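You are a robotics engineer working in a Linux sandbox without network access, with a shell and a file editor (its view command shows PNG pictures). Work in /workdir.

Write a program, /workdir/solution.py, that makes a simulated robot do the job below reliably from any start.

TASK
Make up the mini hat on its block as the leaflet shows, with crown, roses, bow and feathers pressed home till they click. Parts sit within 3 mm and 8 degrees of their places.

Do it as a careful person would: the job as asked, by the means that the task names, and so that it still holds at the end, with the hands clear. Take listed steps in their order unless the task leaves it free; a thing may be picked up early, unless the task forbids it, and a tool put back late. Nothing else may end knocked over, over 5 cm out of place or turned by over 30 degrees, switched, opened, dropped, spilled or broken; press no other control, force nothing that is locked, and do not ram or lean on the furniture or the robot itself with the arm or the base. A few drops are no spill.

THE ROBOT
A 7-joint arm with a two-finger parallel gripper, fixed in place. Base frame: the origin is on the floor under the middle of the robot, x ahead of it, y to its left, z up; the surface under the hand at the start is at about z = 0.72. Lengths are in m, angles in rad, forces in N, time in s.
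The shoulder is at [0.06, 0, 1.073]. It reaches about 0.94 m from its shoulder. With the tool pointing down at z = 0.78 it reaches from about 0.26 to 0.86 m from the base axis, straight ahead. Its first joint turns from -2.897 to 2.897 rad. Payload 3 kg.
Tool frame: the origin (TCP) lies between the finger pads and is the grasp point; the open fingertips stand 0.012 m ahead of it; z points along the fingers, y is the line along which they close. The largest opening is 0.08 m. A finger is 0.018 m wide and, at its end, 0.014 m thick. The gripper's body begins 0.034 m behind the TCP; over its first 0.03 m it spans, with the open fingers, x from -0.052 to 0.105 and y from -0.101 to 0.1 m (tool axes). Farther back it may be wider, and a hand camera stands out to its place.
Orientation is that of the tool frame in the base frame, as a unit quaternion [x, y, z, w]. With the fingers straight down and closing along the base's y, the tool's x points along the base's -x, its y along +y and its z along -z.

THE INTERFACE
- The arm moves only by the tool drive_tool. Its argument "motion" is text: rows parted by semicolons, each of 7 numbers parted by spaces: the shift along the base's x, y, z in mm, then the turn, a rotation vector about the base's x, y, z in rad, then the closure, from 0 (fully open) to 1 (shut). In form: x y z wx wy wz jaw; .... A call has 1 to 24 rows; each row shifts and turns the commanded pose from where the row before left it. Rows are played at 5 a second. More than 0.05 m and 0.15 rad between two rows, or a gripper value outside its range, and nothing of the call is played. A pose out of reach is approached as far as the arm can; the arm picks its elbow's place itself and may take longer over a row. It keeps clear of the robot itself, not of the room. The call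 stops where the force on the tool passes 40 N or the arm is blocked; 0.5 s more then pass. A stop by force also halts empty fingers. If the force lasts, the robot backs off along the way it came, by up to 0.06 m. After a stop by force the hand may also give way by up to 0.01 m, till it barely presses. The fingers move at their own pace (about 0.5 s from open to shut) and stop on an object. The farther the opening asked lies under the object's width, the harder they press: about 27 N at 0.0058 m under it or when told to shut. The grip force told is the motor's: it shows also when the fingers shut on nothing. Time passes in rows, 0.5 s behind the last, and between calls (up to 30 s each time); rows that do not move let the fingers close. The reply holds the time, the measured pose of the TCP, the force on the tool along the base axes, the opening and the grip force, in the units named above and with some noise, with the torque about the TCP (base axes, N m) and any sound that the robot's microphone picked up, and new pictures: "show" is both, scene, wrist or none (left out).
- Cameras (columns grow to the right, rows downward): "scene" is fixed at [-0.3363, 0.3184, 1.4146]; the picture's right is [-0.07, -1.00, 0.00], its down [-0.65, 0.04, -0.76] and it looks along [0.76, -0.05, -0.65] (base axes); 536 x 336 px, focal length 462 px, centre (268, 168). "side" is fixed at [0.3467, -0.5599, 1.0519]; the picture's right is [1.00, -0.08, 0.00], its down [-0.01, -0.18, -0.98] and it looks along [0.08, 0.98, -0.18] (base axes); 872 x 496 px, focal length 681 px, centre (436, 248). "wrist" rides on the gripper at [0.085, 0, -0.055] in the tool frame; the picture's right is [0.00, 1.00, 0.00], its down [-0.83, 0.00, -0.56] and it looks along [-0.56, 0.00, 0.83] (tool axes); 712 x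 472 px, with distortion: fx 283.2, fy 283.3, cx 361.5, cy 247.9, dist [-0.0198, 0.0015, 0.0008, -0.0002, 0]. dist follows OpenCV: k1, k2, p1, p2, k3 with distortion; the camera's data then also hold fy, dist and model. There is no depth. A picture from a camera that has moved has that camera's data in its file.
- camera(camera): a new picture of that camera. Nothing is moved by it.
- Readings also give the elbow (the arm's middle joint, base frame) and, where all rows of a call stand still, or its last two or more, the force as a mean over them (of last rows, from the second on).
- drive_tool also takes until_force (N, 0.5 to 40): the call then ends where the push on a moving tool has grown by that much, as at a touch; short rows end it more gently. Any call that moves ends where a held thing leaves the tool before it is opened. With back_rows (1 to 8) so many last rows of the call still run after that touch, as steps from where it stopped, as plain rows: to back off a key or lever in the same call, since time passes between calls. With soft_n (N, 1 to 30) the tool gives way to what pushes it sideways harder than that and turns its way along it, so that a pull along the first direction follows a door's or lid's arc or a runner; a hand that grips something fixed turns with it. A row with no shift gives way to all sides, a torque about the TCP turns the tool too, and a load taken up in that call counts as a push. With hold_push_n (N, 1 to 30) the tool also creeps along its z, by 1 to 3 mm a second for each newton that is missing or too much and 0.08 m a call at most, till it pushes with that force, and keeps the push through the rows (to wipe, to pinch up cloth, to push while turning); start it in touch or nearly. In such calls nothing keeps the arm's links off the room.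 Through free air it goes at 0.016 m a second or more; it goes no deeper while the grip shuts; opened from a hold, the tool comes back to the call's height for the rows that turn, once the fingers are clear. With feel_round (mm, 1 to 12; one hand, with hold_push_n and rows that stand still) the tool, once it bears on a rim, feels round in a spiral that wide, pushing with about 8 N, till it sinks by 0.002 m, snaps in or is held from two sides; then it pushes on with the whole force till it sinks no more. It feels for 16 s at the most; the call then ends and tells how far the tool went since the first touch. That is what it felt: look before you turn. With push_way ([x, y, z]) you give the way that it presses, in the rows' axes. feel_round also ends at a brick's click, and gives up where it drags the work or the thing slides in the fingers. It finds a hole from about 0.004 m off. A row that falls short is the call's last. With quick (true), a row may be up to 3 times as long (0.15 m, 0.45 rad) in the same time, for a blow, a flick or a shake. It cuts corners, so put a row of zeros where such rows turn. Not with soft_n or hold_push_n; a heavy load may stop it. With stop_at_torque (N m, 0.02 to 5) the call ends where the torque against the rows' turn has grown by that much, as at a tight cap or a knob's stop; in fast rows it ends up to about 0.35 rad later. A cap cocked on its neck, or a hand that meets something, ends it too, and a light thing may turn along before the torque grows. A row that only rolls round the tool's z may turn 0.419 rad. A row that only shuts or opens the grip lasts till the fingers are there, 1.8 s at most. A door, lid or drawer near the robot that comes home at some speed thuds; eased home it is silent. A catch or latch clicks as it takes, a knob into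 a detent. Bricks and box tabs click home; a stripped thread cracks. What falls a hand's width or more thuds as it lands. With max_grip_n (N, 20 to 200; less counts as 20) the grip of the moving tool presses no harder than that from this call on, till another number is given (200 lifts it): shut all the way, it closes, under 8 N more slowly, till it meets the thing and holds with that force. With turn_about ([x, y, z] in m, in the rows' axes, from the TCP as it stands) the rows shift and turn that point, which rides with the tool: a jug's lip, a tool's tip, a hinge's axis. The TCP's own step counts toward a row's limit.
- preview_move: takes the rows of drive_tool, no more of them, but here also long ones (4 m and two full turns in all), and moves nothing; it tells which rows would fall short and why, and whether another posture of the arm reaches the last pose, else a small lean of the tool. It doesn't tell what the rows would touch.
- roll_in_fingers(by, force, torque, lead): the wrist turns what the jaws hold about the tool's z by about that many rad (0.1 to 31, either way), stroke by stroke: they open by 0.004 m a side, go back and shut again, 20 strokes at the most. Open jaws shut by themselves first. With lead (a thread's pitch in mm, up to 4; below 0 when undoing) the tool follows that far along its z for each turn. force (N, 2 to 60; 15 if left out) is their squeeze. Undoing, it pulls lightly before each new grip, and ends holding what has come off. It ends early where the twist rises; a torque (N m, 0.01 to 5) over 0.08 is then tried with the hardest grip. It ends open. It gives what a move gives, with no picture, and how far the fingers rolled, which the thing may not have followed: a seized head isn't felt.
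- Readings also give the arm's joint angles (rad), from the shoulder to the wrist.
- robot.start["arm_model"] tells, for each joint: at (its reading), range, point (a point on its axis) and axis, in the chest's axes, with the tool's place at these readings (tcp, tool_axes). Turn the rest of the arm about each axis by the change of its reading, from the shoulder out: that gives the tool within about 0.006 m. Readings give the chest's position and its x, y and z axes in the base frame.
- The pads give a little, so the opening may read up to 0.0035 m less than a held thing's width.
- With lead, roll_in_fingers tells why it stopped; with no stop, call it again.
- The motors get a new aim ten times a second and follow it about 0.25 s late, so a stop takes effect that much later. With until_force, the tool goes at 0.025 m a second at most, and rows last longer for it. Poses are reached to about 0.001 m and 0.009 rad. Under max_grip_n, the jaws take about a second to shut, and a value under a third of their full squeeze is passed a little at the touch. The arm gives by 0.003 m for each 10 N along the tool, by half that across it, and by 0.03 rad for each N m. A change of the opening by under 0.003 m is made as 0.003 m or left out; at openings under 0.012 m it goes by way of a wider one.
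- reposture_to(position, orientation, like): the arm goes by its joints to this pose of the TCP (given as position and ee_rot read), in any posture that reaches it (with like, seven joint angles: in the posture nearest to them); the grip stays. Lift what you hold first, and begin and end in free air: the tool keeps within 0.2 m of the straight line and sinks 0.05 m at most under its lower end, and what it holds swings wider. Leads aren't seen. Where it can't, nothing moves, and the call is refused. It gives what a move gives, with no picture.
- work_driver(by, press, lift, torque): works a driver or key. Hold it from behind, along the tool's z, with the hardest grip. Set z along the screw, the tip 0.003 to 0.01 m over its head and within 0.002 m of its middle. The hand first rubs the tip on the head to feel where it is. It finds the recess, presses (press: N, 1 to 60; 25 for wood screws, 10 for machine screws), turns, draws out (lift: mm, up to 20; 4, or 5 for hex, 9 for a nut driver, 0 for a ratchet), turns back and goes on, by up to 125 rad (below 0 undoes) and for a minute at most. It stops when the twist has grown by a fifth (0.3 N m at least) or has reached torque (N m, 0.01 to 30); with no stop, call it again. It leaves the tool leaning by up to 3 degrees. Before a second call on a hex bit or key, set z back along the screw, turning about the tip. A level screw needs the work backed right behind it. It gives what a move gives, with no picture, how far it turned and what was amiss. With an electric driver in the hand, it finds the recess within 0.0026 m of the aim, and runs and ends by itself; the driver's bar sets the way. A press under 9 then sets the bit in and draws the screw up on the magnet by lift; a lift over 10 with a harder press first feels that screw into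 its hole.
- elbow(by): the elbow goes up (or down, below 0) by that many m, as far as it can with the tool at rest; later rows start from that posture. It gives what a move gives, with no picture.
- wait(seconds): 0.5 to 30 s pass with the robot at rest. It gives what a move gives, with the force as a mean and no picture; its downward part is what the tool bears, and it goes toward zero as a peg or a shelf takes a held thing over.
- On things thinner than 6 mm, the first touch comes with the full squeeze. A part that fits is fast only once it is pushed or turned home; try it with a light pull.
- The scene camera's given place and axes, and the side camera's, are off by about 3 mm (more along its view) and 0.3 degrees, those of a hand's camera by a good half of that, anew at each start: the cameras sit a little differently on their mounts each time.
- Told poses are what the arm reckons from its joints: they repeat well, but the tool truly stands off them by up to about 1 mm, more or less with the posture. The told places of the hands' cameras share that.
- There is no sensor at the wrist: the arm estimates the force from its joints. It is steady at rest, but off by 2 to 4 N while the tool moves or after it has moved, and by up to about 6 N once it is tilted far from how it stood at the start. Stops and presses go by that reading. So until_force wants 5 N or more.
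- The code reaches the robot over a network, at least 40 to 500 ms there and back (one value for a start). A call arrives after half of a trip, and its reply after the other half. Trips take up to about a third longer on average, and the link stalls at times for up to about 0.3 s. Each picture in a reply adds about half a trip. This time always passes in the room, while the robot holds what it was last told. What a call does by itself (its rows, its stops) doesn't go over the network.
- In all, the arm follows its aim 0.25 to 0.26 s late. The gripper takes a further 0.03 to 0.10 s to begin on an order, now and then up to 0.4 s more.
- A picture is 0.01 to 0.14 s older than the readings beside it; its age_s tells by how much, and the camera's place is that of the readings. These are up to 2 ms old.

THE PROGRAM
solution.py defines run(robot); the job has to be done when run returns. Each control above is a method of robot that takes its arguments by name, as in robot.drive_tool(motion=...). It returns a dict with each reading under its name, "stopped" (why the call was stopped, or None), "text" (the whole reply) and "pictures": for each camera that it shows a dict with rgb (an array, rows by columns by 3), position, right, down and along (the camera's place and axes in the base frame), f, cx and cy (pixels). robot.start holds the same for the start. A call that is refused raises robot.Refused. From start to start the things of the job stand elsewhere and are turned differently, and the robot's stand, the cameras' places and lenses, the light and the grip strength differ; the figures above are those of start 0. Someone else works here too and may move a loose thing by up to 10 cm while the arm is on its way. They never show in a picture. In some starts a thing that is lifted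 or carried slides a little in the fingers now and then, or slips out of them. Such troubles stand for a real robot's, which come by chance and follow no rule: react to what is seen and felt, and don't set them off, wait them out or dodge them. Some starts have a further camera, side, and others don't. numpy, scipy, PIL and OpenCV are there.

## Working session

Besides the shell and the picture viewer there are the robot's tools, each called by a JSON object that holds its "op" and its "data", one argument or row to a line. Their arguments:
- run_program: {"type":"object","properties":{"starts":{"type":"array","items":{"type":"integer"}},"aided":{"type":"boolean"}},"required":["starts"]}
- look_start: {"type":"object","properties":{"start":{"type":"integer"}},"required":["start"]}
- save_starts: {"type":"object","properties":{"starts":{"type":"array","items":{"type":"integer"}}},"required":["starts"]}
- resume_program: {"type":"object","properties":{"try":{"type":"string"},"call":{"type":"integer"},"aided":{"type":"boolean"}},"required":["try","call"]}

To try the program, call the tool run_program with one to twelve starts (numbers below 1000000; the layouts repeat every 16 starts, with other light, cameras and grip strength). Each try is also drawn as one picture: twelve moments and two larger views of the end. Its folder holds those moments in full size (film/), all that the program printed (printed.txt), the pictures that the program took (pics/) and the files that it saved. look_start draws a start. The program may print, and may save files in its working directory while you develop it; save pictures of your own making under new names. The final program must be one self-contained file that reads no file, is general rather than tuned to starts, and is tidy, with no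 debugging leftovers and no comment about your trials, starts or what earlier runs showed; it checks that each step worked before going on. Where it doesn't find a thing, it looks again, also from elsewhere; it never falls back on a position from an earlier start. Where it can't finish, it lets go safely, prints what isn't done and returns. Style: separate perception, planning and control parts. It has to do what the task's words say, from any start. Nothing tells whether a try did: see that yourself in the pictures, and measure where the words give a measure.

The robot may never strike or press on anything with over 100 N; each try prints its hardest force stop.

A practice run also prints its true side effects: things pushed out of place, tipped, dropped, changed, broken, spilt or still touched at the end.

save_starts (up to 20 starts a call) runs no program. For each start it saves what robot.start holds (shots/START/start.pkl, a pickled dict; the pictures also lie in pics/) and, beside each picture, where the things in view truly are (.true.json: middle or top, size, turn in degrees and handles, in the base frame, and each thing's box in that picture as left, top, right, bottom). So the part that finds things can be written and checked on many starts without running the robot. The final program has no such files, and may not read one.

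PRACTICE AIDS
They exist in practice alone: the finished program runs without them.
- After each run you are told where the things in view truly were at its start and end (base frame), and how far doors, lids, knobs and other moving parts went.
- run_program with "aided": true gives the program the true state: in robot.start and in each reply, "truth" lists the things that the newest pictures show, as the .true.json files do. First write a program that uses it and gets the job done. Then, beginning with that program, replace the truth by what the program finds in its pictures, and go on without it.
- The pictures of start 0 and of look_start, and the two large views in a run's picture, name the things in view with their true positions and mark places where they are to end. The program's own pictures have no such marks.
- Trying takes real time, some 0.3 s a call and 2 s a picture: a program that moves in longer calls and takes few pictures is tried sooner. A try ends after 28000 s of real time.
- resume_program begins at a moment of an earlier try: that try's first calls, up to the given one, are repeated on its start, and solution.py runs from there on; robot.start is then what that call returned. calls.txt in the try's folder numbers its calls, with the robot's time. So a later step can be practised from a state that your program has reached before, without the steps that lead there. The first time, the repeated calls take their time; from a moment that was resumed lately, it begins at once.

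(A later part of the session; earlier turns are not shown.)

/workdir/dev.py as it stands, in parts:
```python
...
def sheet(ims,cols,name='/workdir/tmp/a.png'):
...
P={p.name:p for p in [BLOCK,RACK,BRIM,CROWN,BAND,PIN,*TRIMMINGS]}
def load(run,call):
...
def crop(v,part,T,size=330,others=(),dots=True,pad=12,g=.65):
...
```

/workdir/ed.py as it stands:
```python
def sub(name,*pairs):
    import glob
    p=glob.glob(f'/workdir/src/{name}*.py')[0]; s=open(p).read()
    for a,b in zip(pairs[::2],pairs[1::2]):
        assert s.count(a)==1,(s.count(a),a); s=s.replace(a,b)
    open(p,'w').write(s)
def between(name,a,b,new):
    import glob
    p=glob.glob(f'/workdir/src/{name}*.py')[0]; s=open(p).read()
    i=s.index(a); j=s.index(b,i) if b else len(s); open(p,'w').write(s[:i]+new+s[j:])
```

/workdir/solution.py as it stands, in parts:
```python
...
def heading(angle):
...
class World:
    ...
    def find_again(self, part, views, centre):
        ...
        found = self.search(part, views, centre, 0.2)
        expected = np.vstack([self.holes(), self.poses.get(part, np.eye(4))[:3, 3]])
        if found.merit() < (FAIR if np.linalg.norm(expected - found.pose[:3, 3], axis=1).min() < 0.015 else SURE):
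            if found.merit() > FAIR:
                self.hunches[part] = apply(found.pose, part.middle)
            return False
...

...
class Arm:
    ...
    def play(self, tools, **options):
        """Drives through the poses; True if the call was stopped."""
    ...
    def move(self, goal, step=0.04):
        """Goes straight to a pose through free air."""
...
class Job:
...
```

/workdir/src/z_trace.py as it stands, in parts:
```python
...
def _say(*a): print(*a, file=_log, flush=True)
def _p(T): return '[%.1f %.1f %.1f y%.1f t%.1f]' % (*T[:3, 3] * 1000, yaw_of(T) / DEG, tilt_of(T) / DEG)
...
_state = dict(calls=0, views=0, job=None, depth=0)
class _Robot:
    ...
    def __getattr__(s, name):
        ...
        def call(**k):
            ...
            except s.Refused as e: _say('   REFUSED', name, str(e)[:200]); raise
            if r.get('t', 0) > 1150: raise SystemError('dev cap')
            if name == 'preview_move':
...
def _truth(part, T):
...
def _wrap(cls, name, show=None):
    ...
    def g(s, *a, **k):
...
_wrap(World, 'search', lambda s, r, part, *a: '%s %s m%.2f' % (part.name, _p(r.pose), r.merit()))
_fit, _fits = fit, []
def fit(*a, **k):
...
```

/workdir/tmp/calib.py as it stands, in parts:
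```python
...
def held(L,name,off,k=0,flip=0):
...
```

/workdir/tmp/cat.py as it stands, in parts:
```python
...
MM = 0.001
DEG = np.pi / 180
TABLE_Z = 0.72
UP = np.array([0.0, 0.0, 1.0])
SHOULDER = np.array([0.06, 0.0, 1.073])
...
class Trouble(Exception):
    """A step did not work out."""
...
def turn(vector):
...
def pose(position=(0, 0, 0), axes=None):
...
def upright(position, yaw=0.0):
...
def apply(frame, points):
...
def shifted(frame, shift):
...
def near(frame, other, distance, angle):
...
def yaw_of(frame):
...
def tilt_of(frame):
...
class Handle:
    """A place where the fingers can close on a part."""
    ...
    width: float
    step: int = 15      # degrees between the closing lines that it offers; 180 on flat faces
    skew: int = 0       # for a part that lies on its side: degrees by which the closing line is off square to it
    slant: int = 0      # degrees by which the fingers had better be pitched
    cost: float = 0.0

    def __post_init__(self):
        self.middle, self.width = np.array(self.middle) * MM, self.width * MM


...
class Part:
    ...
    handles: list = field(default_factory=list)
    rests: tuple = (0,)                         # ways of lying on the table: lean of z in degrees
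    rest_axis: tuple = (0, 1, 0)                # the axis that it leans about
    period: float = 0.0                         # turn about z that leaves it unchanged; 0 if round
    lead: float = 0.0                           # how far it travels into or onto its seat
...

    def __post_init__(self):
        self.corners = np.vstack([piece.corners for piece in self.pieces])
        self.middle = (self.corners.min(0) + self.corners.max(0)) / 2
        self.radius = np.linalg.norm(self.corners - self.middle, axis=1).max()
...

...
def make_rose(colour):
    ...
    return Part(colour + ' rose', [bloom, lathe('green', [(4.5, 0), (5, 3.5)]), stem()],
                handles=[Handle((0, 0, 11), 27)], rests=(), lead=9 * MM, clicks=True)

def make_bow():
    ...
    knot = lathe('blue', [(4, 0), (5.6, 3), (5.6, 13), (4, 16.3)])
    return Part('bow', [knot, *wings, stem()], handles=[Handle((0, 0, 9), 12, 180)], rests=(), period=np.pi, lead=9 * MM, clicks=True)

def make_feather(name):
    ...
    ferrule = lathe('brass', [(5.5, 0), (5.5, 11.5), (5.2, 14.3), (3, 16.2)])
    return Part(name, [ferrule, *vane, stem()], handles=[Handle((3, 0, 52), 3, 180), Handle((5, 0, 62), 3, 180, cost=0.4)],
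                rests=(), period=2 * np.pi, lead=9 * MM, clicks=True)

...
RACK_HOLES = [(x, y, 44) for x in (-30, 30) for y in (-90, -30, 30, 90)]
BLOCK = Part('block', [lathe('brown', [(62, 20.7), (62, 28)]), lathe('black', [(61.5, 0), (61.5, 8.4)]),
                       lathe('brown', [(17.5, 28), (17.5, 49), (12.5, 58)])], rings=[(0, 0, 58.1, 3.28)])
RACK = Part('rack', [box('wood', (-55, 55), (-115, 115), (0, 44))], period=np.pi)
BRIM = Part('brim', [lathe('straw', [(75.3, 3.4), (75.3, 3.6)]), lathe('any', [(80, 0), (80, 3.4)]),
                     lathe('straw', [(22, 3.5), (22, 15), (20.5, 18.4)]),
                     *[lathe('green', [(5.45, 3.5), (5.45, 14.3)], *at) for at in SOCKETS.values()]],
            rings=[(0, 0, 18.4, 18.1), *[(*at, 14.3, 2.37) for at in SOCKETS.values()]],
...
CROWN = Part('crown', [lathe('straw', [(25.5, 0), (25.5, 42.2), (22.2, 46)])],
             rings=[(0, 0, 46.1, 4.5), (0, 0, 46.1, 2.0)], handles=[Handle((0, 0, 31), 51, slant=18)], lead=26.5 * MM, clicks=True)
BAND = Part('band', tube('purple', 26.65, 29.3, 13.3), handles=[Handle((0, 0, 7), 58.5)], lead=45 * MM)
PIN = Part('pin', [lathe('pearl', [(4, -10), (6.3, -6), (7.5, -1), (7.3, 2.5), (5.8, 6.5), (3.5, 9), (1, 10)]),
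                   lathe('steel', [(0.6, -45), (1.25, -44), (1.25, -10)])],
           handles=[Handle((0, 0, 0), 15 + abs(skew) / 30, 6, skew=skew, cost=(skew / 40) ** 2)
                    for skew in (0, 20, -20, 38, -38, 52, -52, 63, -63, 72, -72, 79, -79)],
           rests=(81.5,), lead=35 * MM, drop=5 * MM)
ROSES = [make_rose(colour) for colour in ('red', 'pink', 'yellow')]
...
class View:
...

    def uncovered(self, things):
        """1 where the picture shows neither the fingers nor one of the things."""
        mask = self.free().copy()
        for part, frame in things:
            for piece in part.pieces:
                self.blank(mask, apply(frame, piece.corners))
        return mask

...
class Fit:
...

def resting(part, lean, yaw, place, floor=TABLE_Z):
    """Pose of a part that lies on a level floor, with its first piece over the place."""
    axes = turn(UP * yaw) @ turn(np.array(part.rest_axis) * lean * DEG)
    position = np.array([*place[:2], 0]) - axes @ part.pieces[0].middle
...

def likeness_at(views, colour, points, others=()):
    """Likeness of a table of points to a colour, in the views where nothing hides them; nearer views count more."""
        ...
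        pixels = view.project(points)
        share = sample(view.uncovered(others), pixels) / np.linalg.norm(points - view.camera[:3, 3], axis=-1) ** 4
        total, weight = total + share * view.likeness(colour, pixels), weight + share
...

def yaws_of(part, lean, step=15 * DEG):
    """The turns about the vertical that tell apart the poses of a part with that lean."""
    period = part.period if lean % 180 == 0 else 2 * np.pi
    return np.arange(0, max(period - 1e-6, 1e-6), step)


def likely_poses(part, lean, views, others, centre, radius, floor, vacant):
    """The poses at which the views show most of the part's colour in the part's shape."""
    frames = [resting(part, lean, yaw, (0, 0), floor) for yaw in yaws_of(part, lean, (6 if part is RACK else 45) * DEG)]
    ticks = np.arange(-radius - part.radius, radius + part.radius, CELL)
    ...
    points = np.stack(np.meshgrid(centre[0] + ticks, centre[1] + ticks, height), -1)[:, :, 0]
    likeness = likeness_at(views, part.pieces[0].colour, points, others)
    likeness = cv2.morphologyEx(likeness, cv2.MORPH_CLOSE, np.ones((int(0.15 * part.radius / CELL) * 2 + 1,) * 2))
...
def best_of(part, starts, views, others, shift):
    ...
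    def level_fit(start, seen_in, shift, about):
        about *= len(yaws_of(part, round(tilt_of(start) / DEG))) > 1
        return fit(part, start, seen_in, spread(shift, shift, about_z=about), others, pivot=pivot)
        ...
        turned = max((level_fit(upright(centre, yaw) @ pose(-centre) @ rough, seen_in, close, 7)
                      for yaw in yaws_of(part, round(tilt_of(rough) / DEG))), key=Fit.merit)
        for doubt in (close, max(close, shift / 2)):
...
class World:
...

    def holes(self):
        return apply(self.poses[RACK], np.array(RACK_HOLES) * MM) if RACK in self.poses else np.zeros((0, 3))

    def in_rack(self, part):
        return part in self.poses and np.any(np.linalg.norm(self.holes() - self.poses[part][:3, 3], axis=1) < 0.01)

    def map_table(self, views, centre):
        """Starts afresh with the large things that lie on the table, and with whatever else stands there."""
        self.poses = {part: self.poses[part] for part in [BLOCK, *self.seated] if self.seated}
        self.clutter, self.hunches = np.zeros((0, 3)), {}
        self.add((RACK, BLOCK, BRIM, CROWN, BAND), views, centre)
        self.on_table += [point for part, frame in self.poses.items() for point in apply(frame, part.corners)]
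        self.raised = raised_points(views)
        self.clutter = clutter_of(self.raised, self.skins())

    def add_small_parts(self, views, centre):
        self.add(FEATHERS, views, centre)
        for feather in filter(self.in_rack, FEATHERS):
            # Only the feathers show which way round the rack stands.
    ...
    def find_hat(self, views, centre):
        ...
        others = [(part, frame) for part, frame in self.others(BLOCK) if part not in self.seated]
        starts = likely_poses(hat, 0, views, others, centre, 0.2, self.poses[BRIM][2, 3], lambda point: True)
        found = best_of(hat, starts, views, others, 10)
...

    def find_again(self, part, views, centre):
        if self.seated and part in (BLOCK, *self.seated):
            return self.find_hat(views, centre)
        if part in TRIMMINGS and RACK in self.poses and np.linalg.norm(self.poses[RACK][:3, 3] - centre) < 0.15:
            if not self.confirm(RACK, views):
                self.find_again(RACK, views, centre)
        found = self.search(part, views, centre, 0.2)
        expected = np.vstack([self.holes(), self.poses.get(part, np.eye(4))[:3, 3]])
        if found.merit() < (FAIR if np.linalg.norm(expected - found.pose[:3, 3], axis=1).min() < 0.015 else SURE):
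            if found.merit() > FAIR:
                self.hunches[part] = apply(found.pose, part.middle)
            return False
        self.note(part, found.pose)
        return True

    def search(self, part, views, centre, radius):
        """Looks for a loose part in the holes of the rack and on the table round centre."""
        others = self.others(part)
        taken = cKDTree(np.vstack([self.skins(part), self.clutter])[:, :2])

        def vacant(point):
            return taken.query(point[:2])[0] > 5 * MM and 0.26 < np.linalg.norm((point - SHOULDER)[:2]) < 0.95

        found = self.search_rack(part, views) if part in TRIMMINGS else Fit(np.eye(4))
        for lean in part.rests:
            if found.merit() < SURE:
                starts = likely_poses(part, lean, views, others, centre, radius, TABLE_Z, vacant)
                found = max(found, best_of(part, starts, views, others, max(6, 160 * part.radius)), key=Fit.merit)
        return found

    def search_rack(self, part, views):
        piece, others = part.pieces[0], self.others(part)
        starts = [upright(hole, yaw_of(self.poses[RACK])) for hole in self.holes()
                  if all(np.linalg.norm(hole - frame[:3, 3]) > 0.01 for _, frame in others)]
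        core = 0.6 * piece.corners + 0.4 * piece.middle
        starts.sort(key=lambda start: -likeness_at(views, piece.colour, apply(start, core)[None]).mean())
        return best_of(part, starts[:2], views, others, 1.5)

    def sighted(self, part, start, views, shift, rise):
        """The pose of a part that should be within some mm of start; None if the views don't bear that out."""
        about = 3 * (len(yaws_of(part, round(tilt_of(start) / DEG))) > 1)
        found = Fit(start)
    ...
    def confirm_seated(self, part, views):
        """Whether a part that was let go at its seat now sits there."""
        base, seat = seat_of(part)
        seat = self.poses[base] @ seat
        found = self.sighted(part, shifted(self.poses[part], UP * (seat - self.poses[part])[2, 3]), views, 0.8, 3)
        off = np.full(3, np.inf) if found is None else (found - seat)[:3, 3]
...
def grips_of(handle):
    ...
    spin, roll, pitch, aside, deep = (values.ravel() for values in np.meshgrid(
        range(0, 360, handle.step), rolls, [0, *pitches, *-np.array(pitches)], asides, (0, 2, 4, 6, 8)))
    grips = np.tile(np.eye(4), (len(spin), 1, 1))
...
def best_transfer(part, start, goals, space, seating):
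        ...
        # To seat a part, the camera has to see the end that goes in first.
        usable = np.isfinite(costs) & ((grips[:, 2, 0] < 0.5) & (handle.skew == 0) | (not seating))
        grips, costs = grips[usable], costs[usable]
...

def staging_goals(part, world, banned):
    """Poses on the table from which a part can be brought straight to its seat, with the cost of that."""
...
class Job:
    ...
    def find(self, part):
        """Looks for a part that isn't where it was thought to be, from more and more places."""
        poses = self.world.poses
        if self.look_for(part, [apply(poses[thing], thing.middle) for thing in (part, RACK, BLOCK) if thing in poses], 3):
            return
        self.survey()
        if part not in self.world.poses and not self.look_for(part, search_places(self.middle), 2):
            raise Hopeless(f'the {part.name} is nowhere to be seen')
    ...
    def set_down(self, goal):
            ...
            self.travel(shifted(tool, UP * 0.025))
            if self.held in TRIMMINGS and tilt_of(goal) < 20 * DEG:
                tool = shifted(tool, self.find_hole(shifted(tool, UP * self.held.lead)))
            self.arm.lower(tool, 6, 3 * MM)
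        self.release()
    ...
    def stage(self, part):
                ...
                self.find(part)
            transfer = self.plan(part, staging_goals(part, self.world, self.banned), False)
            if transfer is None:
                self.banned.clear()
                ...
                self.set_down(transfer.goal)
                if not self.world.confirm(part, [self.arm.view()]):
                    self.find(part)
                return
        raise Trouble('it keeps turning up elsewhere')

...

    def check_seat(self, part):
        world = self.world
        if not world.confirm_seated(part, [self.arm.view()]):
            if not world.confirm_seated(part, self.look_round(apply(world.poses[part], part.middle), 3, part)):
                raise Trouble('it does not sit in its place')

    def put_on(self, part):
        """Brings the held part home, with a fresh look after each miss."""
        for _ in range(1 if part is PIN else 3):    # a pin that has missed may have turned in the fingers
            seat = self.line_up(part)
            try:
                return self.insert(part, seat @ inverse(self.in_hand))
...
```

View /workdir/tmp/a.png

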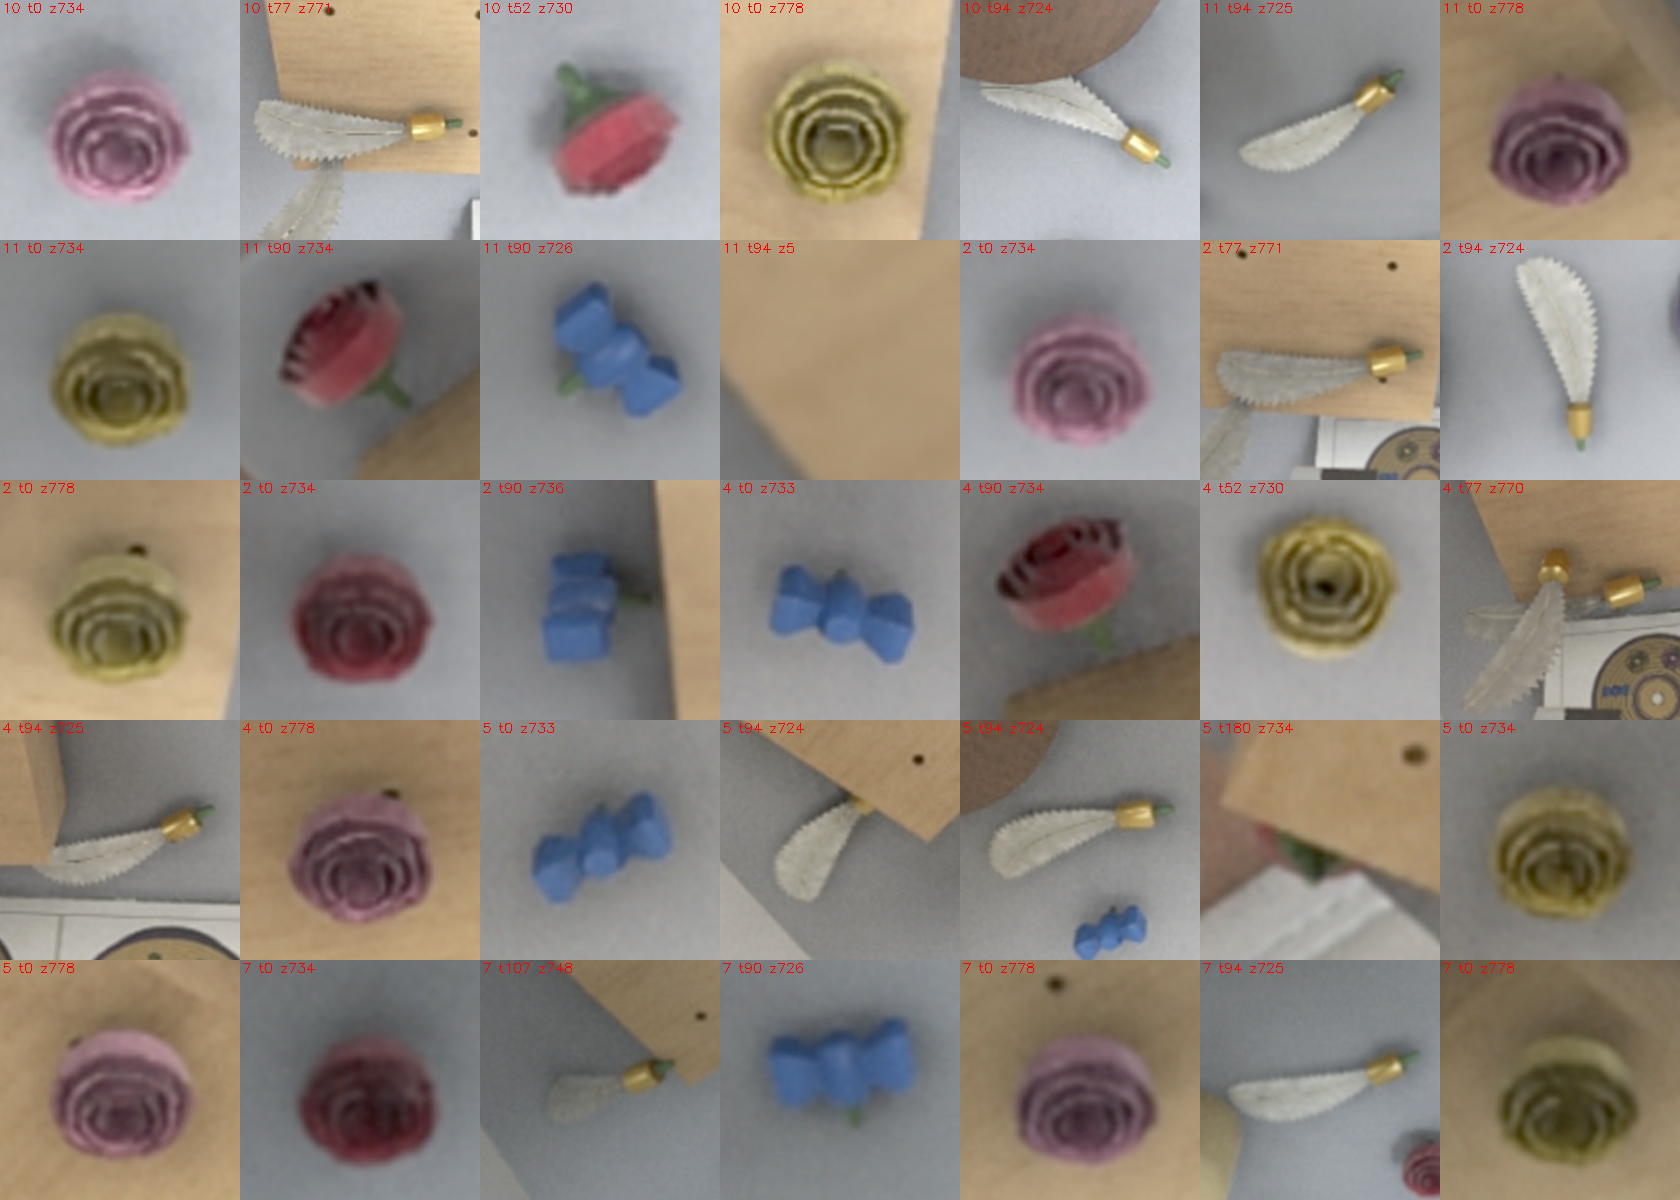

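```bash
cd /workdir && rm -rf tmp/src_039 && cp -r src tmp/src_039 && python - <<'E'
from ed import *
sub('10',
'''    step: int = 15      # degrees between the closing lines that it offers; 180 on flat faces
''','''    spins: range = range(0, 360, 15)    # the closing lines that it offers, in degrees from the part's y
''',
'''    cost: float = 0.0

    def __post_init__(self):
        self.middle, self.width''','''    cost: float = 0.0
    seats: bool = True  # False if it only serves to lay the part down another way

    def __post_init__(self):
        self.middle, self.width''',
'''    rests: tuple = (0,)                         # ways of lying on the table: lean of z in degrees
    rest_axis: tuple = (0, 1, 0)                # the axis that it leans about
''','''    rests: tuple = ((0, 0),)                    # ways of lying, the usual one first: leans about x and y in degrees
''',
'''        self.corners = np.vstack([piece.corners for piece in self.pieces])
        self.middle = (self''','''        self.rests = [turn(np.array([*leans, 0]) * DEG) for leans in self.rests]
        self.corners = np.vstack([piece.corners for piece in self.pieces])
        self.middle = (self''',
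"handles=[Handle((0, 0, 11), 27)], rests=(), lead","handles=[Handle((0, 0, 11), 27)], rests=((0, 0), (0, 52), (0, 90), (0, 180)), lead",
"handles=[Handle((0, 0, 9), 12, 180)], rests=(), period","handles=[Handle((0, 0, 9), 12, (0, 180)), Handle((0, 0, 10), 33, (90, 270), cost=1, seats=False)],\n                rests=((0, 0), (90, 0), (0, 90), (0, 180)), period",
'''handles=[Handle((3, 0, 52), 3, 180), Handle((5, 0, 62), 3, 180, cost=0.4)],
                rests=(), period''','''handles=[Handle((3, 0, 52), 3, (0, 180)), Handle((5, 0, 62), 3, (0, 180), cost=0.4),
                *[Handle((0, y, 10), 11, (90, 270), cost=1, seats=False) for y in (-1.5, 1.5)]],
                rests=((94, 0), (-94, 0), (0, 77)), period''',
"lead=26.5 * MM, clicks=True)","\n             rests=((0, 0), (0, 90), (0, 180)), lead=26.5 * MM, clicks=True)",
"15 + abs(skew) / 30, 6, skew=skew, cost=(skew / 40) ** 2)","15 + abs(skew) / 30, range(0, 360, 6), skew, cost=(skew / 40) ** 2, seats=not skew)",
"rests=(81.5,)","rests=((0, 81.5),)")
sub('20','''    def uncovered(self, things):
        """1 where the picture shows neither the fingers nor one of the things."""
        mask = self.free().copy()
        for part, frame in things:
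            for piece in part.pieces:
                self.blank(mask, apply(frame, piece.corners))
''','''    def uncovered(self, things, floor=TABLE_Z):
        """1 where the picture shows neither the fingers nor a piece of the things that stands over the floor."""
        mask = self.free().copy()
        for corners in (apply(frame, piece.corners) for part, frame in things for piece in part.pieces):
            if corners[:, 2].max() > floor + 2 * MM:
                self.blank(mask, corners)
''')
sub('40','''def resting(part, lean, yaw, place, floor=TABLE_Z):''','''def resting(part, rest, yaw, place, floor=TABLE_Z):''',
"turn(UP * yaw) @ turn(np.array(part.rest_axis) * lean * DEG)","turn(UP * yaw) @ rest",
"def likeness_at(views, colour, points, others=()):","def likeness_at(views, colour, points, others=(), floor=TABLE_Z):",
"share = sample(view.uncovered(others), pixels)","share = sample(view.uncovered(others, floor), pixels)",
'''def yaws_of(part, lean, step=15 * DEG):
    """The turns about the vertical that tell apart the poses of a part with that lean."""
    period = part.period if lean % 180 == 0 else 2 * np.pi
''','''def yaws_of(part, axes, step=15 * DEG):
    """The turns about the vertical that tell apart the poses of a part that leans like those axes."""
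    period = part.period if abs(axes[2, 2]) > np.cos(5 * DEG) else 2 * np.pi
''',
"def likely_poses(part, lean, views,","def likely_poses(part, rest, views,",
"[resting(part, lean, yaw, (0, 0), floor) for yaw in yaws_of(part, lean, (6","[resting(part, rest, yaw, (0, 0), floor) for yaw in yaws_of(part, rest, (6",
"part.pieces[0].colour, points, others)","part.pieces[0].colour, points, others, floor)",
"about *= len(yaws_of(part, round(tilt_of(start) / DEG))) > 1","about *= len(yaws_of(part, start)) > 1",
"for yaw in yaws_of(part, round(tilt_of(rough) / DEG))), key","for yaw in yaws_of(part, rough)), key",
"about = 3 * (len(yaws_of(part, round(tilt_of(start) / DEG))) > 1)","about = 3 * (len(yaws_of(part, start)) > 1)",
"likely_poses(hat, 0, views","likely_poses(hat, np.eye(3), views")
between('40','    def search(self, part','    def search_rack','''    def search(self, part, views, centre, radius):
        """Looks for a part as it is laid out: a trimming in the holes of the rack, anything else on the table."""
        if part in TRIMMINGS:
            return self.search_rack(part, views)
        return self.search_top(part, part.rests[0], None, views, centre, radius)

    def search_fallen(self, part, views, centre):
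        """Looks for a part that may have fallen onto the table, the rack or the brim, any way up."""
        under = [None, *(thing for thing in (RACK, BRIM) if thing in self.poses and thing is not part)]
        found = max((self.search_top(part, rest, thing, views, centre, 0.2) for thing in under for rest in part.rests),
                    key=Fit.merit)
        return found

    def search_top(self, part, rest, under, views, centre, radius):
        """Looks round centre for a part that rests in a given way on a thing's top, or on the table."""
        def vacant(point):
            covered = plan.query(point[:2])[0] < 5 * MM
            return covered == bool(under) and 0.26 < np.linalg.norm((point - SHOULDER)[:2]) < 0.95

        others = self.others(part)
        plan = cKDTree((apply(self.poses[under], under.skin) if under else np.vstack([self.skins(part), self.clutter]))[:, :2])
        floor = self.poses[under][2, 3] + under.pieces[0].corners[:, 2].max() if under else TABLE_Z
        starts = likely_poses(part, rest, views, others, centre, radius, floor, vacant)
        return best_of(part, starts, views, others, max(6, 160 * part.radius))

''')
sub('50','''        for lean in part.rests:
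            yaws = yaws_of(part, lean, 30 * DEG)
            for yaw in yaws:
                start = resting(part, lean, yaw, spot)''','''        for rest in part.rests:
            yaws = yaws_of(part, rest, 30 * DEG)
            for yaw in yaws:
                start = resting(part, rest, yaw, spot)''',
"range(0, 360, handle.step), rolls","handle.spins, rolls",
"((grips[:, 2, 0] < 0.5) & (handle.skew == 0) | (not seating))","((grips[:, 2, 0] < 0.5) & handle.seats | (not seating))")
E
cat > tmp/fall.py <<'E'
import sys; sys.path.insert(0,'/workdir')
from dev import *
out=pickle.load(open('tmp/drops.pkl','rb')); ims=[]
sel=[int(a) for a in sys.argv[1:]] or range(len(out))
for i in sel:
    o=out[i]; vs=[load(o['run'],c) for c in o['views']]; w=vs[-1].world; p=P[o['name']]
    w.clutter=pickle.load(open(f"runs/{o['run']}/world.pkl",'rb'))['clutter']
    at=o['at'].copy(); at[2]=.74; t0=time.time()
    under=[None,RACK,BRIM]
    R=[(w.search_top(p,r,u,vs,at,.2),k,u) for u in under for k,r in enumerate(p.rests)]+[(w.search_rack(p,vs),'h',None)]
    R.sort(key=lambda r:-r[0].merit()); f=R[0][0]
    print(i,o['run'][9:],p.name,'true t%d z%d'%(o['tilt'],o['centre'][2]*1000),'| t%d'%round(tilt_of(f.pose)/DEG),'err',((apply(f.pose,p.middle)-o['centre'])*1000).round(1),'s%.2f c%.2f n%d'%(f.support,f.colour,f.seen),' '.join('%s%s:%.2f'%(u.name[0] if u else 't',k,g.merit()) for g,k,u in R[:4]),'%.0fs'%(time.time()-t0),flush=True)
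    if f.merit()>0: ims.append(crop(best_views(p,f.pose,vs,w.others(p))[0],p,f.pose,240,w.others(p)))
sheet(ims,7)
E
python tmp/fall.py
```

```text
0 10 pink rose true t0 z734 | t0 err [ 0.2 -0.8  0. ] s0.63 c1.00 n84 t0:0.62 t2:0.42 t1:0.38 t3:0.32 3s
1 10 left feather true t77 z771 | t77 err [-0.2 -0.8 -0.1] s0.61 c0.79 n204 r2:0.54 r1:0.45 r0:0.34 th:0.23 6s
2 10 red rose true t52 z730 | t52 err [ 0.3 -0.2 -0.5] s0.66 c0.76 n101 t1:0.57 t2:0.29 t0:0.24 t3:0.24 3s
3 10 yellow rose true t0 z778 | t0 err [-0.6 -0.2  0.3] s0.60 c0.92 n105 r0:0.58 r1:0.42 r2:0.38 th:0.38 5s
4 10 right feather true t94 z724 | t94 err [ 1.   1.  -0.2] s0.72 c0.82 n189 t0:0.65 r2:0.60 r0:0.54 t1:0.50 10s
5 11 right feather true t94 z725 | t94 err [-0.5  0.1 -1.2] s0.66 c0.76 n191 t1:0.58 t2:0.46 t0:0.30 r2:0.22 13s
6 11 pink rose true t0 z778 | t0 err [0.3 0.3 0.2] s0.71 c0.85 n103 r0:0.65 r2:0.33 r1:0.30 th:0.29 4s
7 11 yellow rose true t0 z734 | t0 err [0.2 0.8 0. ] s0.69 c0.92 n85 t0:0.66 t2:0.38 t1:0.36 t3:0.25 9s
8 11 red rose true t90 z734 | t90 err [ 0.3  0.3 -0.3] s0.76 c0.73 n102 t2:0.65 r0:0.35 t1:0.33 th:0.20 7s
9 11 bow true t90 z726 | t90 err [ 0.7  0.8 -0.5] s0.70 c0.94 n122 t1:0.68 t3:0.40 t2:0.29 t0:0.27 6s
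10 11 left feather true t94 z5 | t94 err [-291.8  326.3  718.8] s0.65 c0.86 n182 t1:0.61 t0:0.43 t2:0.38 th:0.06 9s
11 2 pink rose true t0 z734 | t0 err [0.6 0.1 0. ] s0.65 c1.00 n84 t0:0.65 t1:0.41 t2:0.39 t3:0.29 3s
12 2 left feather true t77 z771 | t77 err [ 0.7  0.3 -0.3] s0.57 c0.77 n197 r2:0.50 r1:0.43 r0:0.22 th:0.11 6s
13 2 right feather true t94 z724 | t94 err [ 0.   0.5 -0.2] s0.72 c0.85 n216 t0:0.66 t1:0.37 t2:0.35 r0:0.17 12s
14 2 yellow rose true t0 z778 | t0 err [-0.1 -0.5  0.1] s0.58 c0.90 n102 r0:0.55 r1:0.39 r2:0.34 th:0.34 5s
15 2 red rose true t0 z734 | t0 err [0.4 0.5 0. ] s0.77 c0.91 n84 t0:0.73 t2:0.38 t1:0.35 t3:0.28 3s
16 2 bow true t90 z736 | t90 err [-0.   0.7  0.6] s0.75 c0.86 n82 t2:0.70 t1:0.24 t3:0.22 t0:0.21 5s
17 4 bow true t0 z733 | t0 err [-0.   0.5 -0.2] s0.81 c0.93 n110 t0:0.78 t2:0.32 t1:0.28 t3:0.26 4s
18 4 red rose true t90 z734 | t90 err [-0.4 -0.4 -0.3] s0.73 c0.80 n100 t2:0.65 t1:0.33 t3:0.23 t0:0.19 3s
19 4 yellow rose true t52 z730 | t52 err [ 0.4  0.5 -0.5] s0.68 c0.86 n93 t1:0.63 t2:0.49 t3:0.41 t0:0.35 16s
20 4 right feather true t77 z770 | t77 err [0.1 0.3 0.6] s0.67 c0.70 n176 r2:0.56 r1:0.31 r0:0.29 t1:0.23 12s
21 4 left feather true t94 z725 | t94 err [ 0.3  0.1 -1.2] s0.76 c0.80 n181 t1:0.68 r2:0.59 t2:0.50 t0:0.44 14s
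22 4 pink rose true t0 z778 | t0 err [-0.2  0.   0. ] s0.73 c0.82 n102 r0:0.66 t2:0.52 r2:0.35 r1:0.33 7s
23 5 bow true t0 z733 | t0 err [-0.2 -1.2 -0.2] s0.79 c0.93 n108 t0:0.76 t3:0.28 t1:0.28 t2:0.27 8s
24 5 left feather true t94 z724 | t94 err [-0.9 -0.8 -0.2] s0.80 c0.86 n152 t0:0.75 t2:0.47 t1:0.45 r1:0.19 20s
25 5 right feather true t94 z724 | t94 err [-0.6 -1.  -0.2] s0.74 c0.81 n193 t0:0.67 t1:0.37 t2:0.37 th:0.12 9s
26 5 red rose true t180 z734 | t180 err [ 0.3 -0.6  0. ] s0.57 c0.58 n77 t3:0.44 t1:0.28 t2:0.26 t0:0.19 3s
27 5 yellow rose true t0 z734 | t0 err [-0.1 -0.5  0. ] s0.65 c0.97 n84 t0:0.64 t2:0.38 t1:0.38 t3:0.30 4s
28 5 pink rose true t0 z778 | t0 err [-0.9 -0.6 -0.1] s0.74 c0.89 n102 r0:0.70 r2:0.38 th:0.37 r1:0.35 4s
29 7 red rose true t0 z734 | t0 err [-1.2  1.9  0. ] s0.69 c0.83 n86 t0:0.63 t1:0.35 t2:0.34 t3:0.25 4s
30 7 right feather true t107 z748 | t77 err [-50.6  43.  -21.4] s0.41 c0.57 n78 t2:0.31 t0:0.27 t1:0.24 r1:0.16 26s
31 7 bow true t90 z726 | t90 err [-0.6  1.7 -0.5] s0.62 c0.92 n123 t1:0.59 t3:0.38 t0:0.36 t2:0.29 5s
32 7 pink rose true t0 z778 | t0 err [-0.2  1.   0.1] s0.70 c0.80 n105 r0:0.62 r2:0.31 r1:0.30 r3:0.23 3s
33 7 left feather true t94 z725 | t94 err [-0.9  0.5 -1.2] s0.64 c0.77 n190 t1:0.56 t2:0.37 t0:0.37 th:0.07 8s
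34 7 yellow rose true t0 z778 | t0 err [-0.2  1.5  0.1] s0.71 c0.90 n104 r0:0.67 r1:0.37 r2:0.35 th:0.28 5s
```

```bash
cd /workdir && python - <<'E'
from ed import *
between('40','    def holes(self):','    def map_table','''    def holes(self):
        return apply(self.poses[RACK], np.array(RACK_HOLES) * MM) if RACK in self.poses else np.zeros((0, 3))

    def free_holes(self, part):
        return [hole for hole in self.holes() if part in TRIMMINGS
                and all(np.linalg.norm(hole - frame[:3, 3]) > 0.02 for _, frame in self.others(part))]

    def hole_at(self, frame):
        return next((hole for hole in self.holes() if near(frame, pose(hole), 6 * MM, np.inf)), None)

    def in_rack(self, part):
        return part in self.poses and self.hole_at(self.poses[part]) is not None

    def seat(self, part):
        base, seat = seat_of(part)
        return self.poses[base] @ seat

''')
between('40','    def find_again','    def search_top','''    def find_again(self, part, views, centre):
        """Looks round centre for a part that may have been moved or have fallen; True if it is found."""
        if self.seated and part in (BLOCK, *self.seated):
            return self.find_hat(views, centre)
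        if part in TRIMMINGS and RACK in self.poses and np.linalg.norm(self.poses[RACK][:3, 3] - centre) < 0.15:
            if not self.confirm(RACK, views):
                self.find_again(RACK, views, centre)
        found = self.search(part, views, centre, 0.2)
        if found.merit() < SURE and part not in (BLOCK, RACK):
            found = max(found, *self.search_fallen(part, views, centre), key=Fit.merit)
        expected = part in TRIMMINGS or part in self.poses and near(found.pose, self.poses[part], 0.015, np.inf)
        if found.merit() < (FAIR if expected else SURE):
            if found.merit() > FAIR:
                self.hunches[part] = apply(found.pose, part.middle)
            return False
        self.note(part, found.pose)
        return True

    def search(self, part, views, centre, radius):
        """Looks for a part as it is laid out: a trimming in the holes of the rack, anything else on the table."""
        if part in TRIMMINGS:
            return self.search_rack(part, views)
        return self.search_top(part, part.rests[0], None, views, centre, radius)

    def search_fallen(self, part, views, centre):
        """The best fits of a part that has dropped into its seat, or any way up onto the table or a larger thing."""
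        if seat_of(part)[0] in (BLOCK, *self.seated) and BLOCK in self.poses:
            yield best_of(part, [self.seat(part)], views, self.others(part), 1.5)
        for under in (None, RACK, BRIM, CROWN):
            if under is None or under in self.poses and under.radius > part.radius:
                for rest in part.rests:
                    yield self.search_top(part, rest, under, views, centre, 0.2)

''')
sub('40','''        starts = [upright(hole, yaw_of(self.poses[RACK])) for hole in self.holes()
                  if all(np.linalg.norm(hole - frame[:3, 3]) > 0.01 for _, frame in others)]
''','''        starts = [upright(hole, yaw_of(self.poses[RACK])) for hole in self.free_holes(part)]
''',
'''        base, seat = seat_of(part)
        seat = self.poses[base] @ seat
        found = self.sighted''','''        base, seat = seat_of(part)[0], self.seat(part)
        found = self.sighted''')
sub('50','''    base, seat = seat_of(part)
    seat = shifted(world.poses[base] @ seat, UP * part.drop)
''','''    seat = shifted(world.seat(part), UP * part.drop)
''')
between('50','def staging_goals',None,'''def hole_goals(part, world):
    """Poses in which a trimming may be let go so that it slides into a free hole of the rack."""
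    holes = [hole for hole in world.free_holes(part) if not near(world.poses[part], pose(hole), 6 * MM, np.inf)]
    return [(upright(hole + UP * 3 * MM, yaw), 0.0) for hole in holes for yaw in np.arange(0, 360, 20) * DEG]


def staging_goals(part, world, banned):
    """Poses on the table from which a part can be brought on, a trimming to the rack and others to their seats."""
    later = with_hat_made(world) if part is PIN else world
    space, holes, goals = Space(later, part, banned), hole_goals(part, world), []
    for spot in Space(world, part).free_spots(part.radius + 0.02):
        for rest in part.rests[part in TRIMMINGS and part not in FEATHERS:]:
            yaws = yaws_of(part, rest, 30 * DEG)
            for yaw in yaws:
                start = resting(part, rest, yaw, spot)
                onward = best_transfer(part, start, holes or seat_goals(part, later), space, not holes)
                spins = np.arange(0, 360, 15 if len(yaws) == 1 else 360) * DEG
                goals += [(start @ upright((0, 0, 0), spin), onward.cost) for spin in spins if onward]
    return goals
''')
sub('70','''        poses = self.world.poses
        if self.look_for(part, [apply(poses[thing], thing.middle) for thing in (part, RACK, BLOCK) if thing in poses], 3):
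            return
''','''        poses = self.world.poses
        places = [apply(poses[thing], thing.middle) for thing in (part, RACK, BLOCK) if thing in poses]
        if self.look_for(part, [np.minimum(place, (1, 1, TABLE_Z + 0.05)) for place in places], 3):
            return
''',
'''            if self.held in TRIMMINGS and tilt_of(goal) < 20 * DEG:
                tool = shifted(tool, self.find_hole(shifted(tool, UP * self.held.lead)))
''','''            hole = self.world.hole_at(goal)
            if hole is not None and self.held in TRIMMINGS:
                tool = shifted(tool, self.find_hole(shifted(tool, UP * (hole[2] + self.held.lead - goal[2, 3]))))
''',
'''            transfer = self.plan(part, staging_goals(part, self.world, self.banned), False)
''','''            transfer = (self.plan(part, hole_goals(part, self.world), False)
                        or self.plan(part, staging_goals(part, self.world, self.banned), False))
''',
'''                if not self.world.confirm(part, [self.arm.view()]):
                    self.find(part)
                return
''','''                if part in TRIMMINGS or not self.world.confirm(part, [self.arm.view()]):
                    self.find(part)
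                return
''')
between('70','    def check_seat','    def put_on','''    def check_seat(self, part):
        world = self.world
        if world.confirm_seated(part, [self.arm.view()]):
            return
        if world.confirm_seated(part, self.look_round(apply(world.poses[part], part.middle), 3, part)):
            return
        if not self.arm.clicked:
            raise Trouble('it does not sit in its place')
        world.seated.append(part)

''')
E
cat > tmp/fp.py <<'E'
import sys; sys.path.insert(0,'/workdir')
from dev import *
import copy
out=pickle.load(open('tmp/drops.pkl','rb')); seen=set()
for o in out:
    if o['run'] in seen: continue
    seen.add(o['run']); vs=[load(o['run'],c) for c in o['views']]; w=vs[-1].world; p=P[o['name']]
    w.clutter=pickle.load(open(f"runs/{o['run']}/world.pkl",'rb'))['clutter']
    at=o['at'].copy(); at[2]=.74
    w.poses[p]=max(w.search_fallen(p,vs,at),key=Fit.merit).pose
    for q in [*ROSES,BOW,FEATHERS[0],PIN,CROWN,BAND]:
        c=copy.copy(q); t0=time.time()
        R=[(w.search_top(c,r,u,vs,at,.2),k,u) for u in (None,RACK,BRIM,CROWN) if u is None or u.radius>q.radius for k,r in enumerate(q.rests)]
        f,k,u=max(R,key=lambda r:r[0].merit())
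        print(o['run'],q.name,'%.2f s%.2f c%.2f'%(f.merit(),f.support,f.colour),k,u and u.name,'%.0fs'%(time.time()-t0),flush=True)
E
python tmp/fp.py | awk '{print}' | sort -k2,3 | cut -c5-
```

```text
start10 band 0.00 s0.00 c0.00 0 None 0s
start2 band 0.00 s0.00 c0.00 0 None 0s
start4 band 0.00 s0.00 c0.00 0 None 0s
start5 band 0.00 s0.00 c0.00 0 None 0s
start7 band 0.04 s0.12 c0.10 0 None 1s
start11 band 0.08 s0.23 c0.12 0 brim 1s
start2 bow 0.00 s0.00 c0.00 0 None 2s
start4 bow 0.00 s0.00 c0.00 0 None 1s
start5 bow 0.00 s0.00 c0.00 0 None 1s
start7 bow 0.00 s0.00 c0.00 0 None 2s
start11 bow 0.11 s0.37 c0.08 3 None 3s
start10 bow 0.20 s0.44 c0.21 1 None 3s
start7 crown 0.32 s0.33 c0.95 0 brim 10s
start11 crown 0.35 s0.36 c0.93 1 brim 8s
start5 crown 0.38 s0.40 c0.93 1 brim 10s
start2 crown 0.39 s0.43 c0.82 1 None 11s
start4 crown 0.39 s0.40 c0.94 1 brim 12s
start10 crown 0.40 s0.41 c0.95 1 brim 15s
start10 left feather 0.36 s0.44 c0.67 1 rack 9s
start11 left feather 0.22 s0.32 c0.46 2 rack 8s
start2 left feather 0.00 s0.00 c0.00 0 None 1s
start4 left feather 0.18 s0.22 c0.68 0 rack 4s
start5 left feather 0.22 s0.27 c0.64 2 rack 4s
start7 left feather 0.33 s0.46 c0.50 2 None 9s
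start4 pin 0.23 s0.33 c0.49 0 None 5s
start5 pin 0.27 s0.36 c0.57 0 None 4s
start2 pin 0.28 s0.39 c0.52 0 None 6s
start11 pin 0.29 s0.38 c0.57 0 rack 4s
start10 pin 0.30 s0.39 c0.59 0 None 5s
start7 pin 0.39 s0.41 c0.91 0 None 2s
start10 pink rose 0.00 s0.00 c0.00 0 None 1s
start11 pink rose 0.00 s0.00 c0.00 0 None 1s
start2 pink rose 0.00 s0.00 c0.00 0 None 1s
start4 pink rose 0.00 s0.00 c0.00 0 None 1s
start5 pink rose 0.15 s0.46 c0.10 0 None 1s
start7 pink rose 0.00 s0.00 c0.00 0 None 1s
start10 red rose 0.00 s0.00 c0.00 0 None 1s
start11 red rose 0.00 s0.00 c0.00 0 None 1s
start2 red rose 0.00 s0.00 c0.00 0 None 1s
start4 red rose 0.00 s0.00 c0.00 0 None 1s
start5 red rose 0.00 s0.00 c0.00 0 None 1s
start7 red rose 0.00 s0.00 c0.00 0 None 1s
start10 yellow rose 0.17 s0.30 c0.34 1 crown 3s
start11 yellow rose 0.15 s0.25 c0.33 3 brim 2s
start2 yellow rose 0.00 s0.00 c0.00 0 None 1s
start4 yellow rose 0.17 s0.30 c0.34 2 brim 7s
start5 yellow rose 0.16 s0.26 c0.41 1 crown 3s
start7 yellow rose 0.18 s0.29 c0.38 1 crown 6s
```

```bash
cd /workdir && python - <<'E'
from ed import *
sub('50',"part.rests[part in TRIMMINGS and part not in FEATHERS:]","part.rests")
sub('40','''        expected = part in TRIMMINGS or part in self.poses and near(found.pose, self.poses[part], 0.015, np.inf)
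        if found.merit() < (FAIR if expected else SURE):
''','''        expected = np.vstack([self.holes(), self.poses.get(part, np.eye(4))[:3, 3]])
        anywhere = (FAIR + SURE) / 2 if part in TRIMMINGS else SURE
        if found.merit() < (FAIR if np.linalg.norm(expected - found.pose[:3, 3], axis=1).min() < 0.015 else anywhere):
''')
sub('z_trace',"if r.get('t', 0) > 1150:","if r.get('t', 0) > _state.get('cap', 1150):",
"_fit, _fits = fit, []","_wrap(World, 'find_again', lambda s, r, part, *a: '%s %s %s' % (part.name, r, (_p(s.poses[part]) + ' ' + _truth(part, s.poses[part])) if r else ''))\n_fit, _fits = fit, []")
E
cat > src/t_inject.py <<'E'

_state['cap'] = 2200
_line_up, _dropped = Job.line_up, set()
def _dropping_line_up(self, part):
    arm = self.arm
    rng = np.random.default_rng(int(abs(self.origin[0, 3]) * 1e5))
    if part in _VICTIMS and part not in _dropped:
        _dropped.add(part)
        tool = arm.tool
        goal = shifted(tool, UP * rng.uniform(0.0, 0.03) + heading(rng.uniform(0, 6.3)) * rng.uniform(0.003, 0.025))
        if part not in FEATHERS: goal[:3, :3] = turn(heading(rng.uniform(0, 6.3)) * rng.uniform(0.05, 0.25)) @ goal[:3, :3]
        with suppress(Trouble): arm.move(goal)
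        _say('DROP', part.name)
        arm.robot.drive_tool(motion=';'.join(['0 0 0 0 0 0 %.3f' % max(0, 1 - (arm.gap + 0.008) / 0.08)] * 4))
        arm.play([arm.tool] * 4)
    return _line_up(self, part)
Job.line_up = _dropping_line_up
_VICTIMS = [*TRIMMINGS]
E
cat src/[0-9]*.py src/z_trace.py src/t_inject.py > solution.py; python -m py_compile solution.py
```

```text
(no output)
```

{"op": "run_program", "data": {
  "starts": [2,7],
  "aided": true
}}

```text
start 2: the program ran to its end; ended at 915 s after 440 calls; force stops 0; side effects: none; picture: runs/041_start2/film.png
truly, at the start (base frame, m): hat block middle [0.316, 0.468, 0.749], turned -165.0 degrees; straw hat brim middle [0.046, 0.618, 0.729], turned -139.0 degrees; hat band middle [0.122, 0.494, 0.726], turned 72.0 degrees; pearl hatpin middle [0.229, 0.315, 0.725], turned 39.0 degrees; straw hat crown middle [0.185, 0.388, 0.743], turned 73.0 degrees; hat feather middle [0.498, 0.42, 0.799], turned -50.0 degrees; hat rose middle [0.395, 0.263, 0.769], turned -50.0 degrees; hat rose middle [0.402, 0.348, 0.769], turned -50.0 degrees; hat rose middle [0.356, 0.309, 0.769], turned -50.0 degrees; hat bow middle [0.441, 0.302, 0.768], turned -50.0 degrees; hat feather middle [0.537, 0.374, 0.799], turned -50.0 degrees; trimmings block middle [0.444, 0.344, 0.742], turned -50.0 degrees
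truly, at the end (base frame, m): hat block middle [0.316, 0.468, 0.749], turned -165.0 degrees; straw hat brim middle [0.317, 0.467, 0.757], turned 61.0 degrees; hat band middle [0.317, 0.466, 0.759], turned 0.0 degrees; pearl hatpin middle [0.229, 0.315, 0.725], turned 39.0 degrees; straw hat crown middle [0.317, 0.467, 0.775], turned 45.0 degrees; hat feather middle [0.499, 0.42, 0.799], turned -50.0 degrees; hat rose middle [0.304, 0.417, 0.767], turned -173.0 degrees; hat rose middle [0.347, 0.426, 0.767], turned -66.0 degrees; hat rose middle [0.369, 0.464, 0.767], turned 149.0 degrees; hat bow middle [0.44, 0.317, 0.77], turned -56.0 degrees; hat feather middle [0.537, 0.374, 0.799], turned -50.0 degrees; trimmings block middle [0.445, 0.344, 0.742], turned -50.0 degrees; mini hat leaflet middle [0.478, 0.653, 0.853], turned -45.0 degrees
red rose: it slipped out of the fingers
pink rose: it slipped out of the fingers
yellow rose: it slipped out of the fingers
bow: it slipped out of the fingers
bow: the hand has no way to take it
bow: the hand has no way to take it
bow: the hand has no way to take it
bow: the hand has no way to take it
bow: the hand has no way to take it
bow: the hand has no way to take it
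Stopped: gave up on the bow. Not done: bow, left feather, right feather, pin

start 7: the program ran to its end; ended at 594 s after 281 calls; force stops 0; side effects: none; picture: runs/041_start7/film.png
truly, at the start (base frame, m): hat block middle [0.377, 0.398, 0.749], turned 132.0 degrees; straw hat brim middle [0.218, 0.556, 0.729], turned 54.0 degrees; hat band middle [0.387, 0.744, 0.726], turned -93.0 degrees; pearl hatpin middle [0.407, 0.293, 0.725], turned 115.0 degrees; straw hat crown middle [0.489, 0.537, 0.743], turned -49.0 degrees; hat feather middle [0.604, 0.332, 0.799], turned -24.0 degrees; hat rose middle [0.58, 0.146, 0.769], turned -24.0 degrees; hat rose middle [0.55, 0.225, 0.769], turned -24.0 degrees; hat rose middle [0.525, 0.17, 0.769], turned -24.0 degrees; hat bow middle [0.604, 0.201, 0.768], turned -24.0 degrees; hat feather middle [0.659, 0.308, 0.799], turned -24.0 degrees
truly, at the end (base frame, m): hat block middle [0.377, 0.398, 0.749], turned 132.0 degrees; straw hat brim middle [0.376, 0.399, 0.757], turned 51.0 degrees; hat band middle [0.376, 0.398, 0.759], turned -101.0 degrees; pearl hatpin middle [0.407, 0.259, 0.725], turned 31.0 degrees; straw hat crown middle [0.376, 0.399, 0.775], turned -88.0 degrees; hat feather middle [0.604, 0.332, 0.799], turned -24.0 degrees; hat rose middle [0.542, 0.101, 0.734], turned 141.0 degrees; hat rose middle [0.55, 0.225, 0.769], turned -24.0 degrees; hat rose middle [0.525, 0.17, 0.769], turned -24.0 degrees; hat bow middle [0.604, 0.201, 0.768], turned -24.0 degrees; hat feather middle [0.659, 0.308, 0.799], turned -24.0 degrees; trimmings block middle [0.589, 0.24, 0.742], turned -24.0 degrees
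red rose: it slipped out of the fingers
red rose: the hand has no way to take it
red rose: the hand has no way to take it
red rose: the hand has no way to take it
red rose: the hand has no way to take it
red rose: the hand has no way to take it
red rose: the hand has no way to take it
Stopped: gave up on the red rose. Not done: red rose, pink rose, yellow rose, bow, left feather, right feather, pin
```

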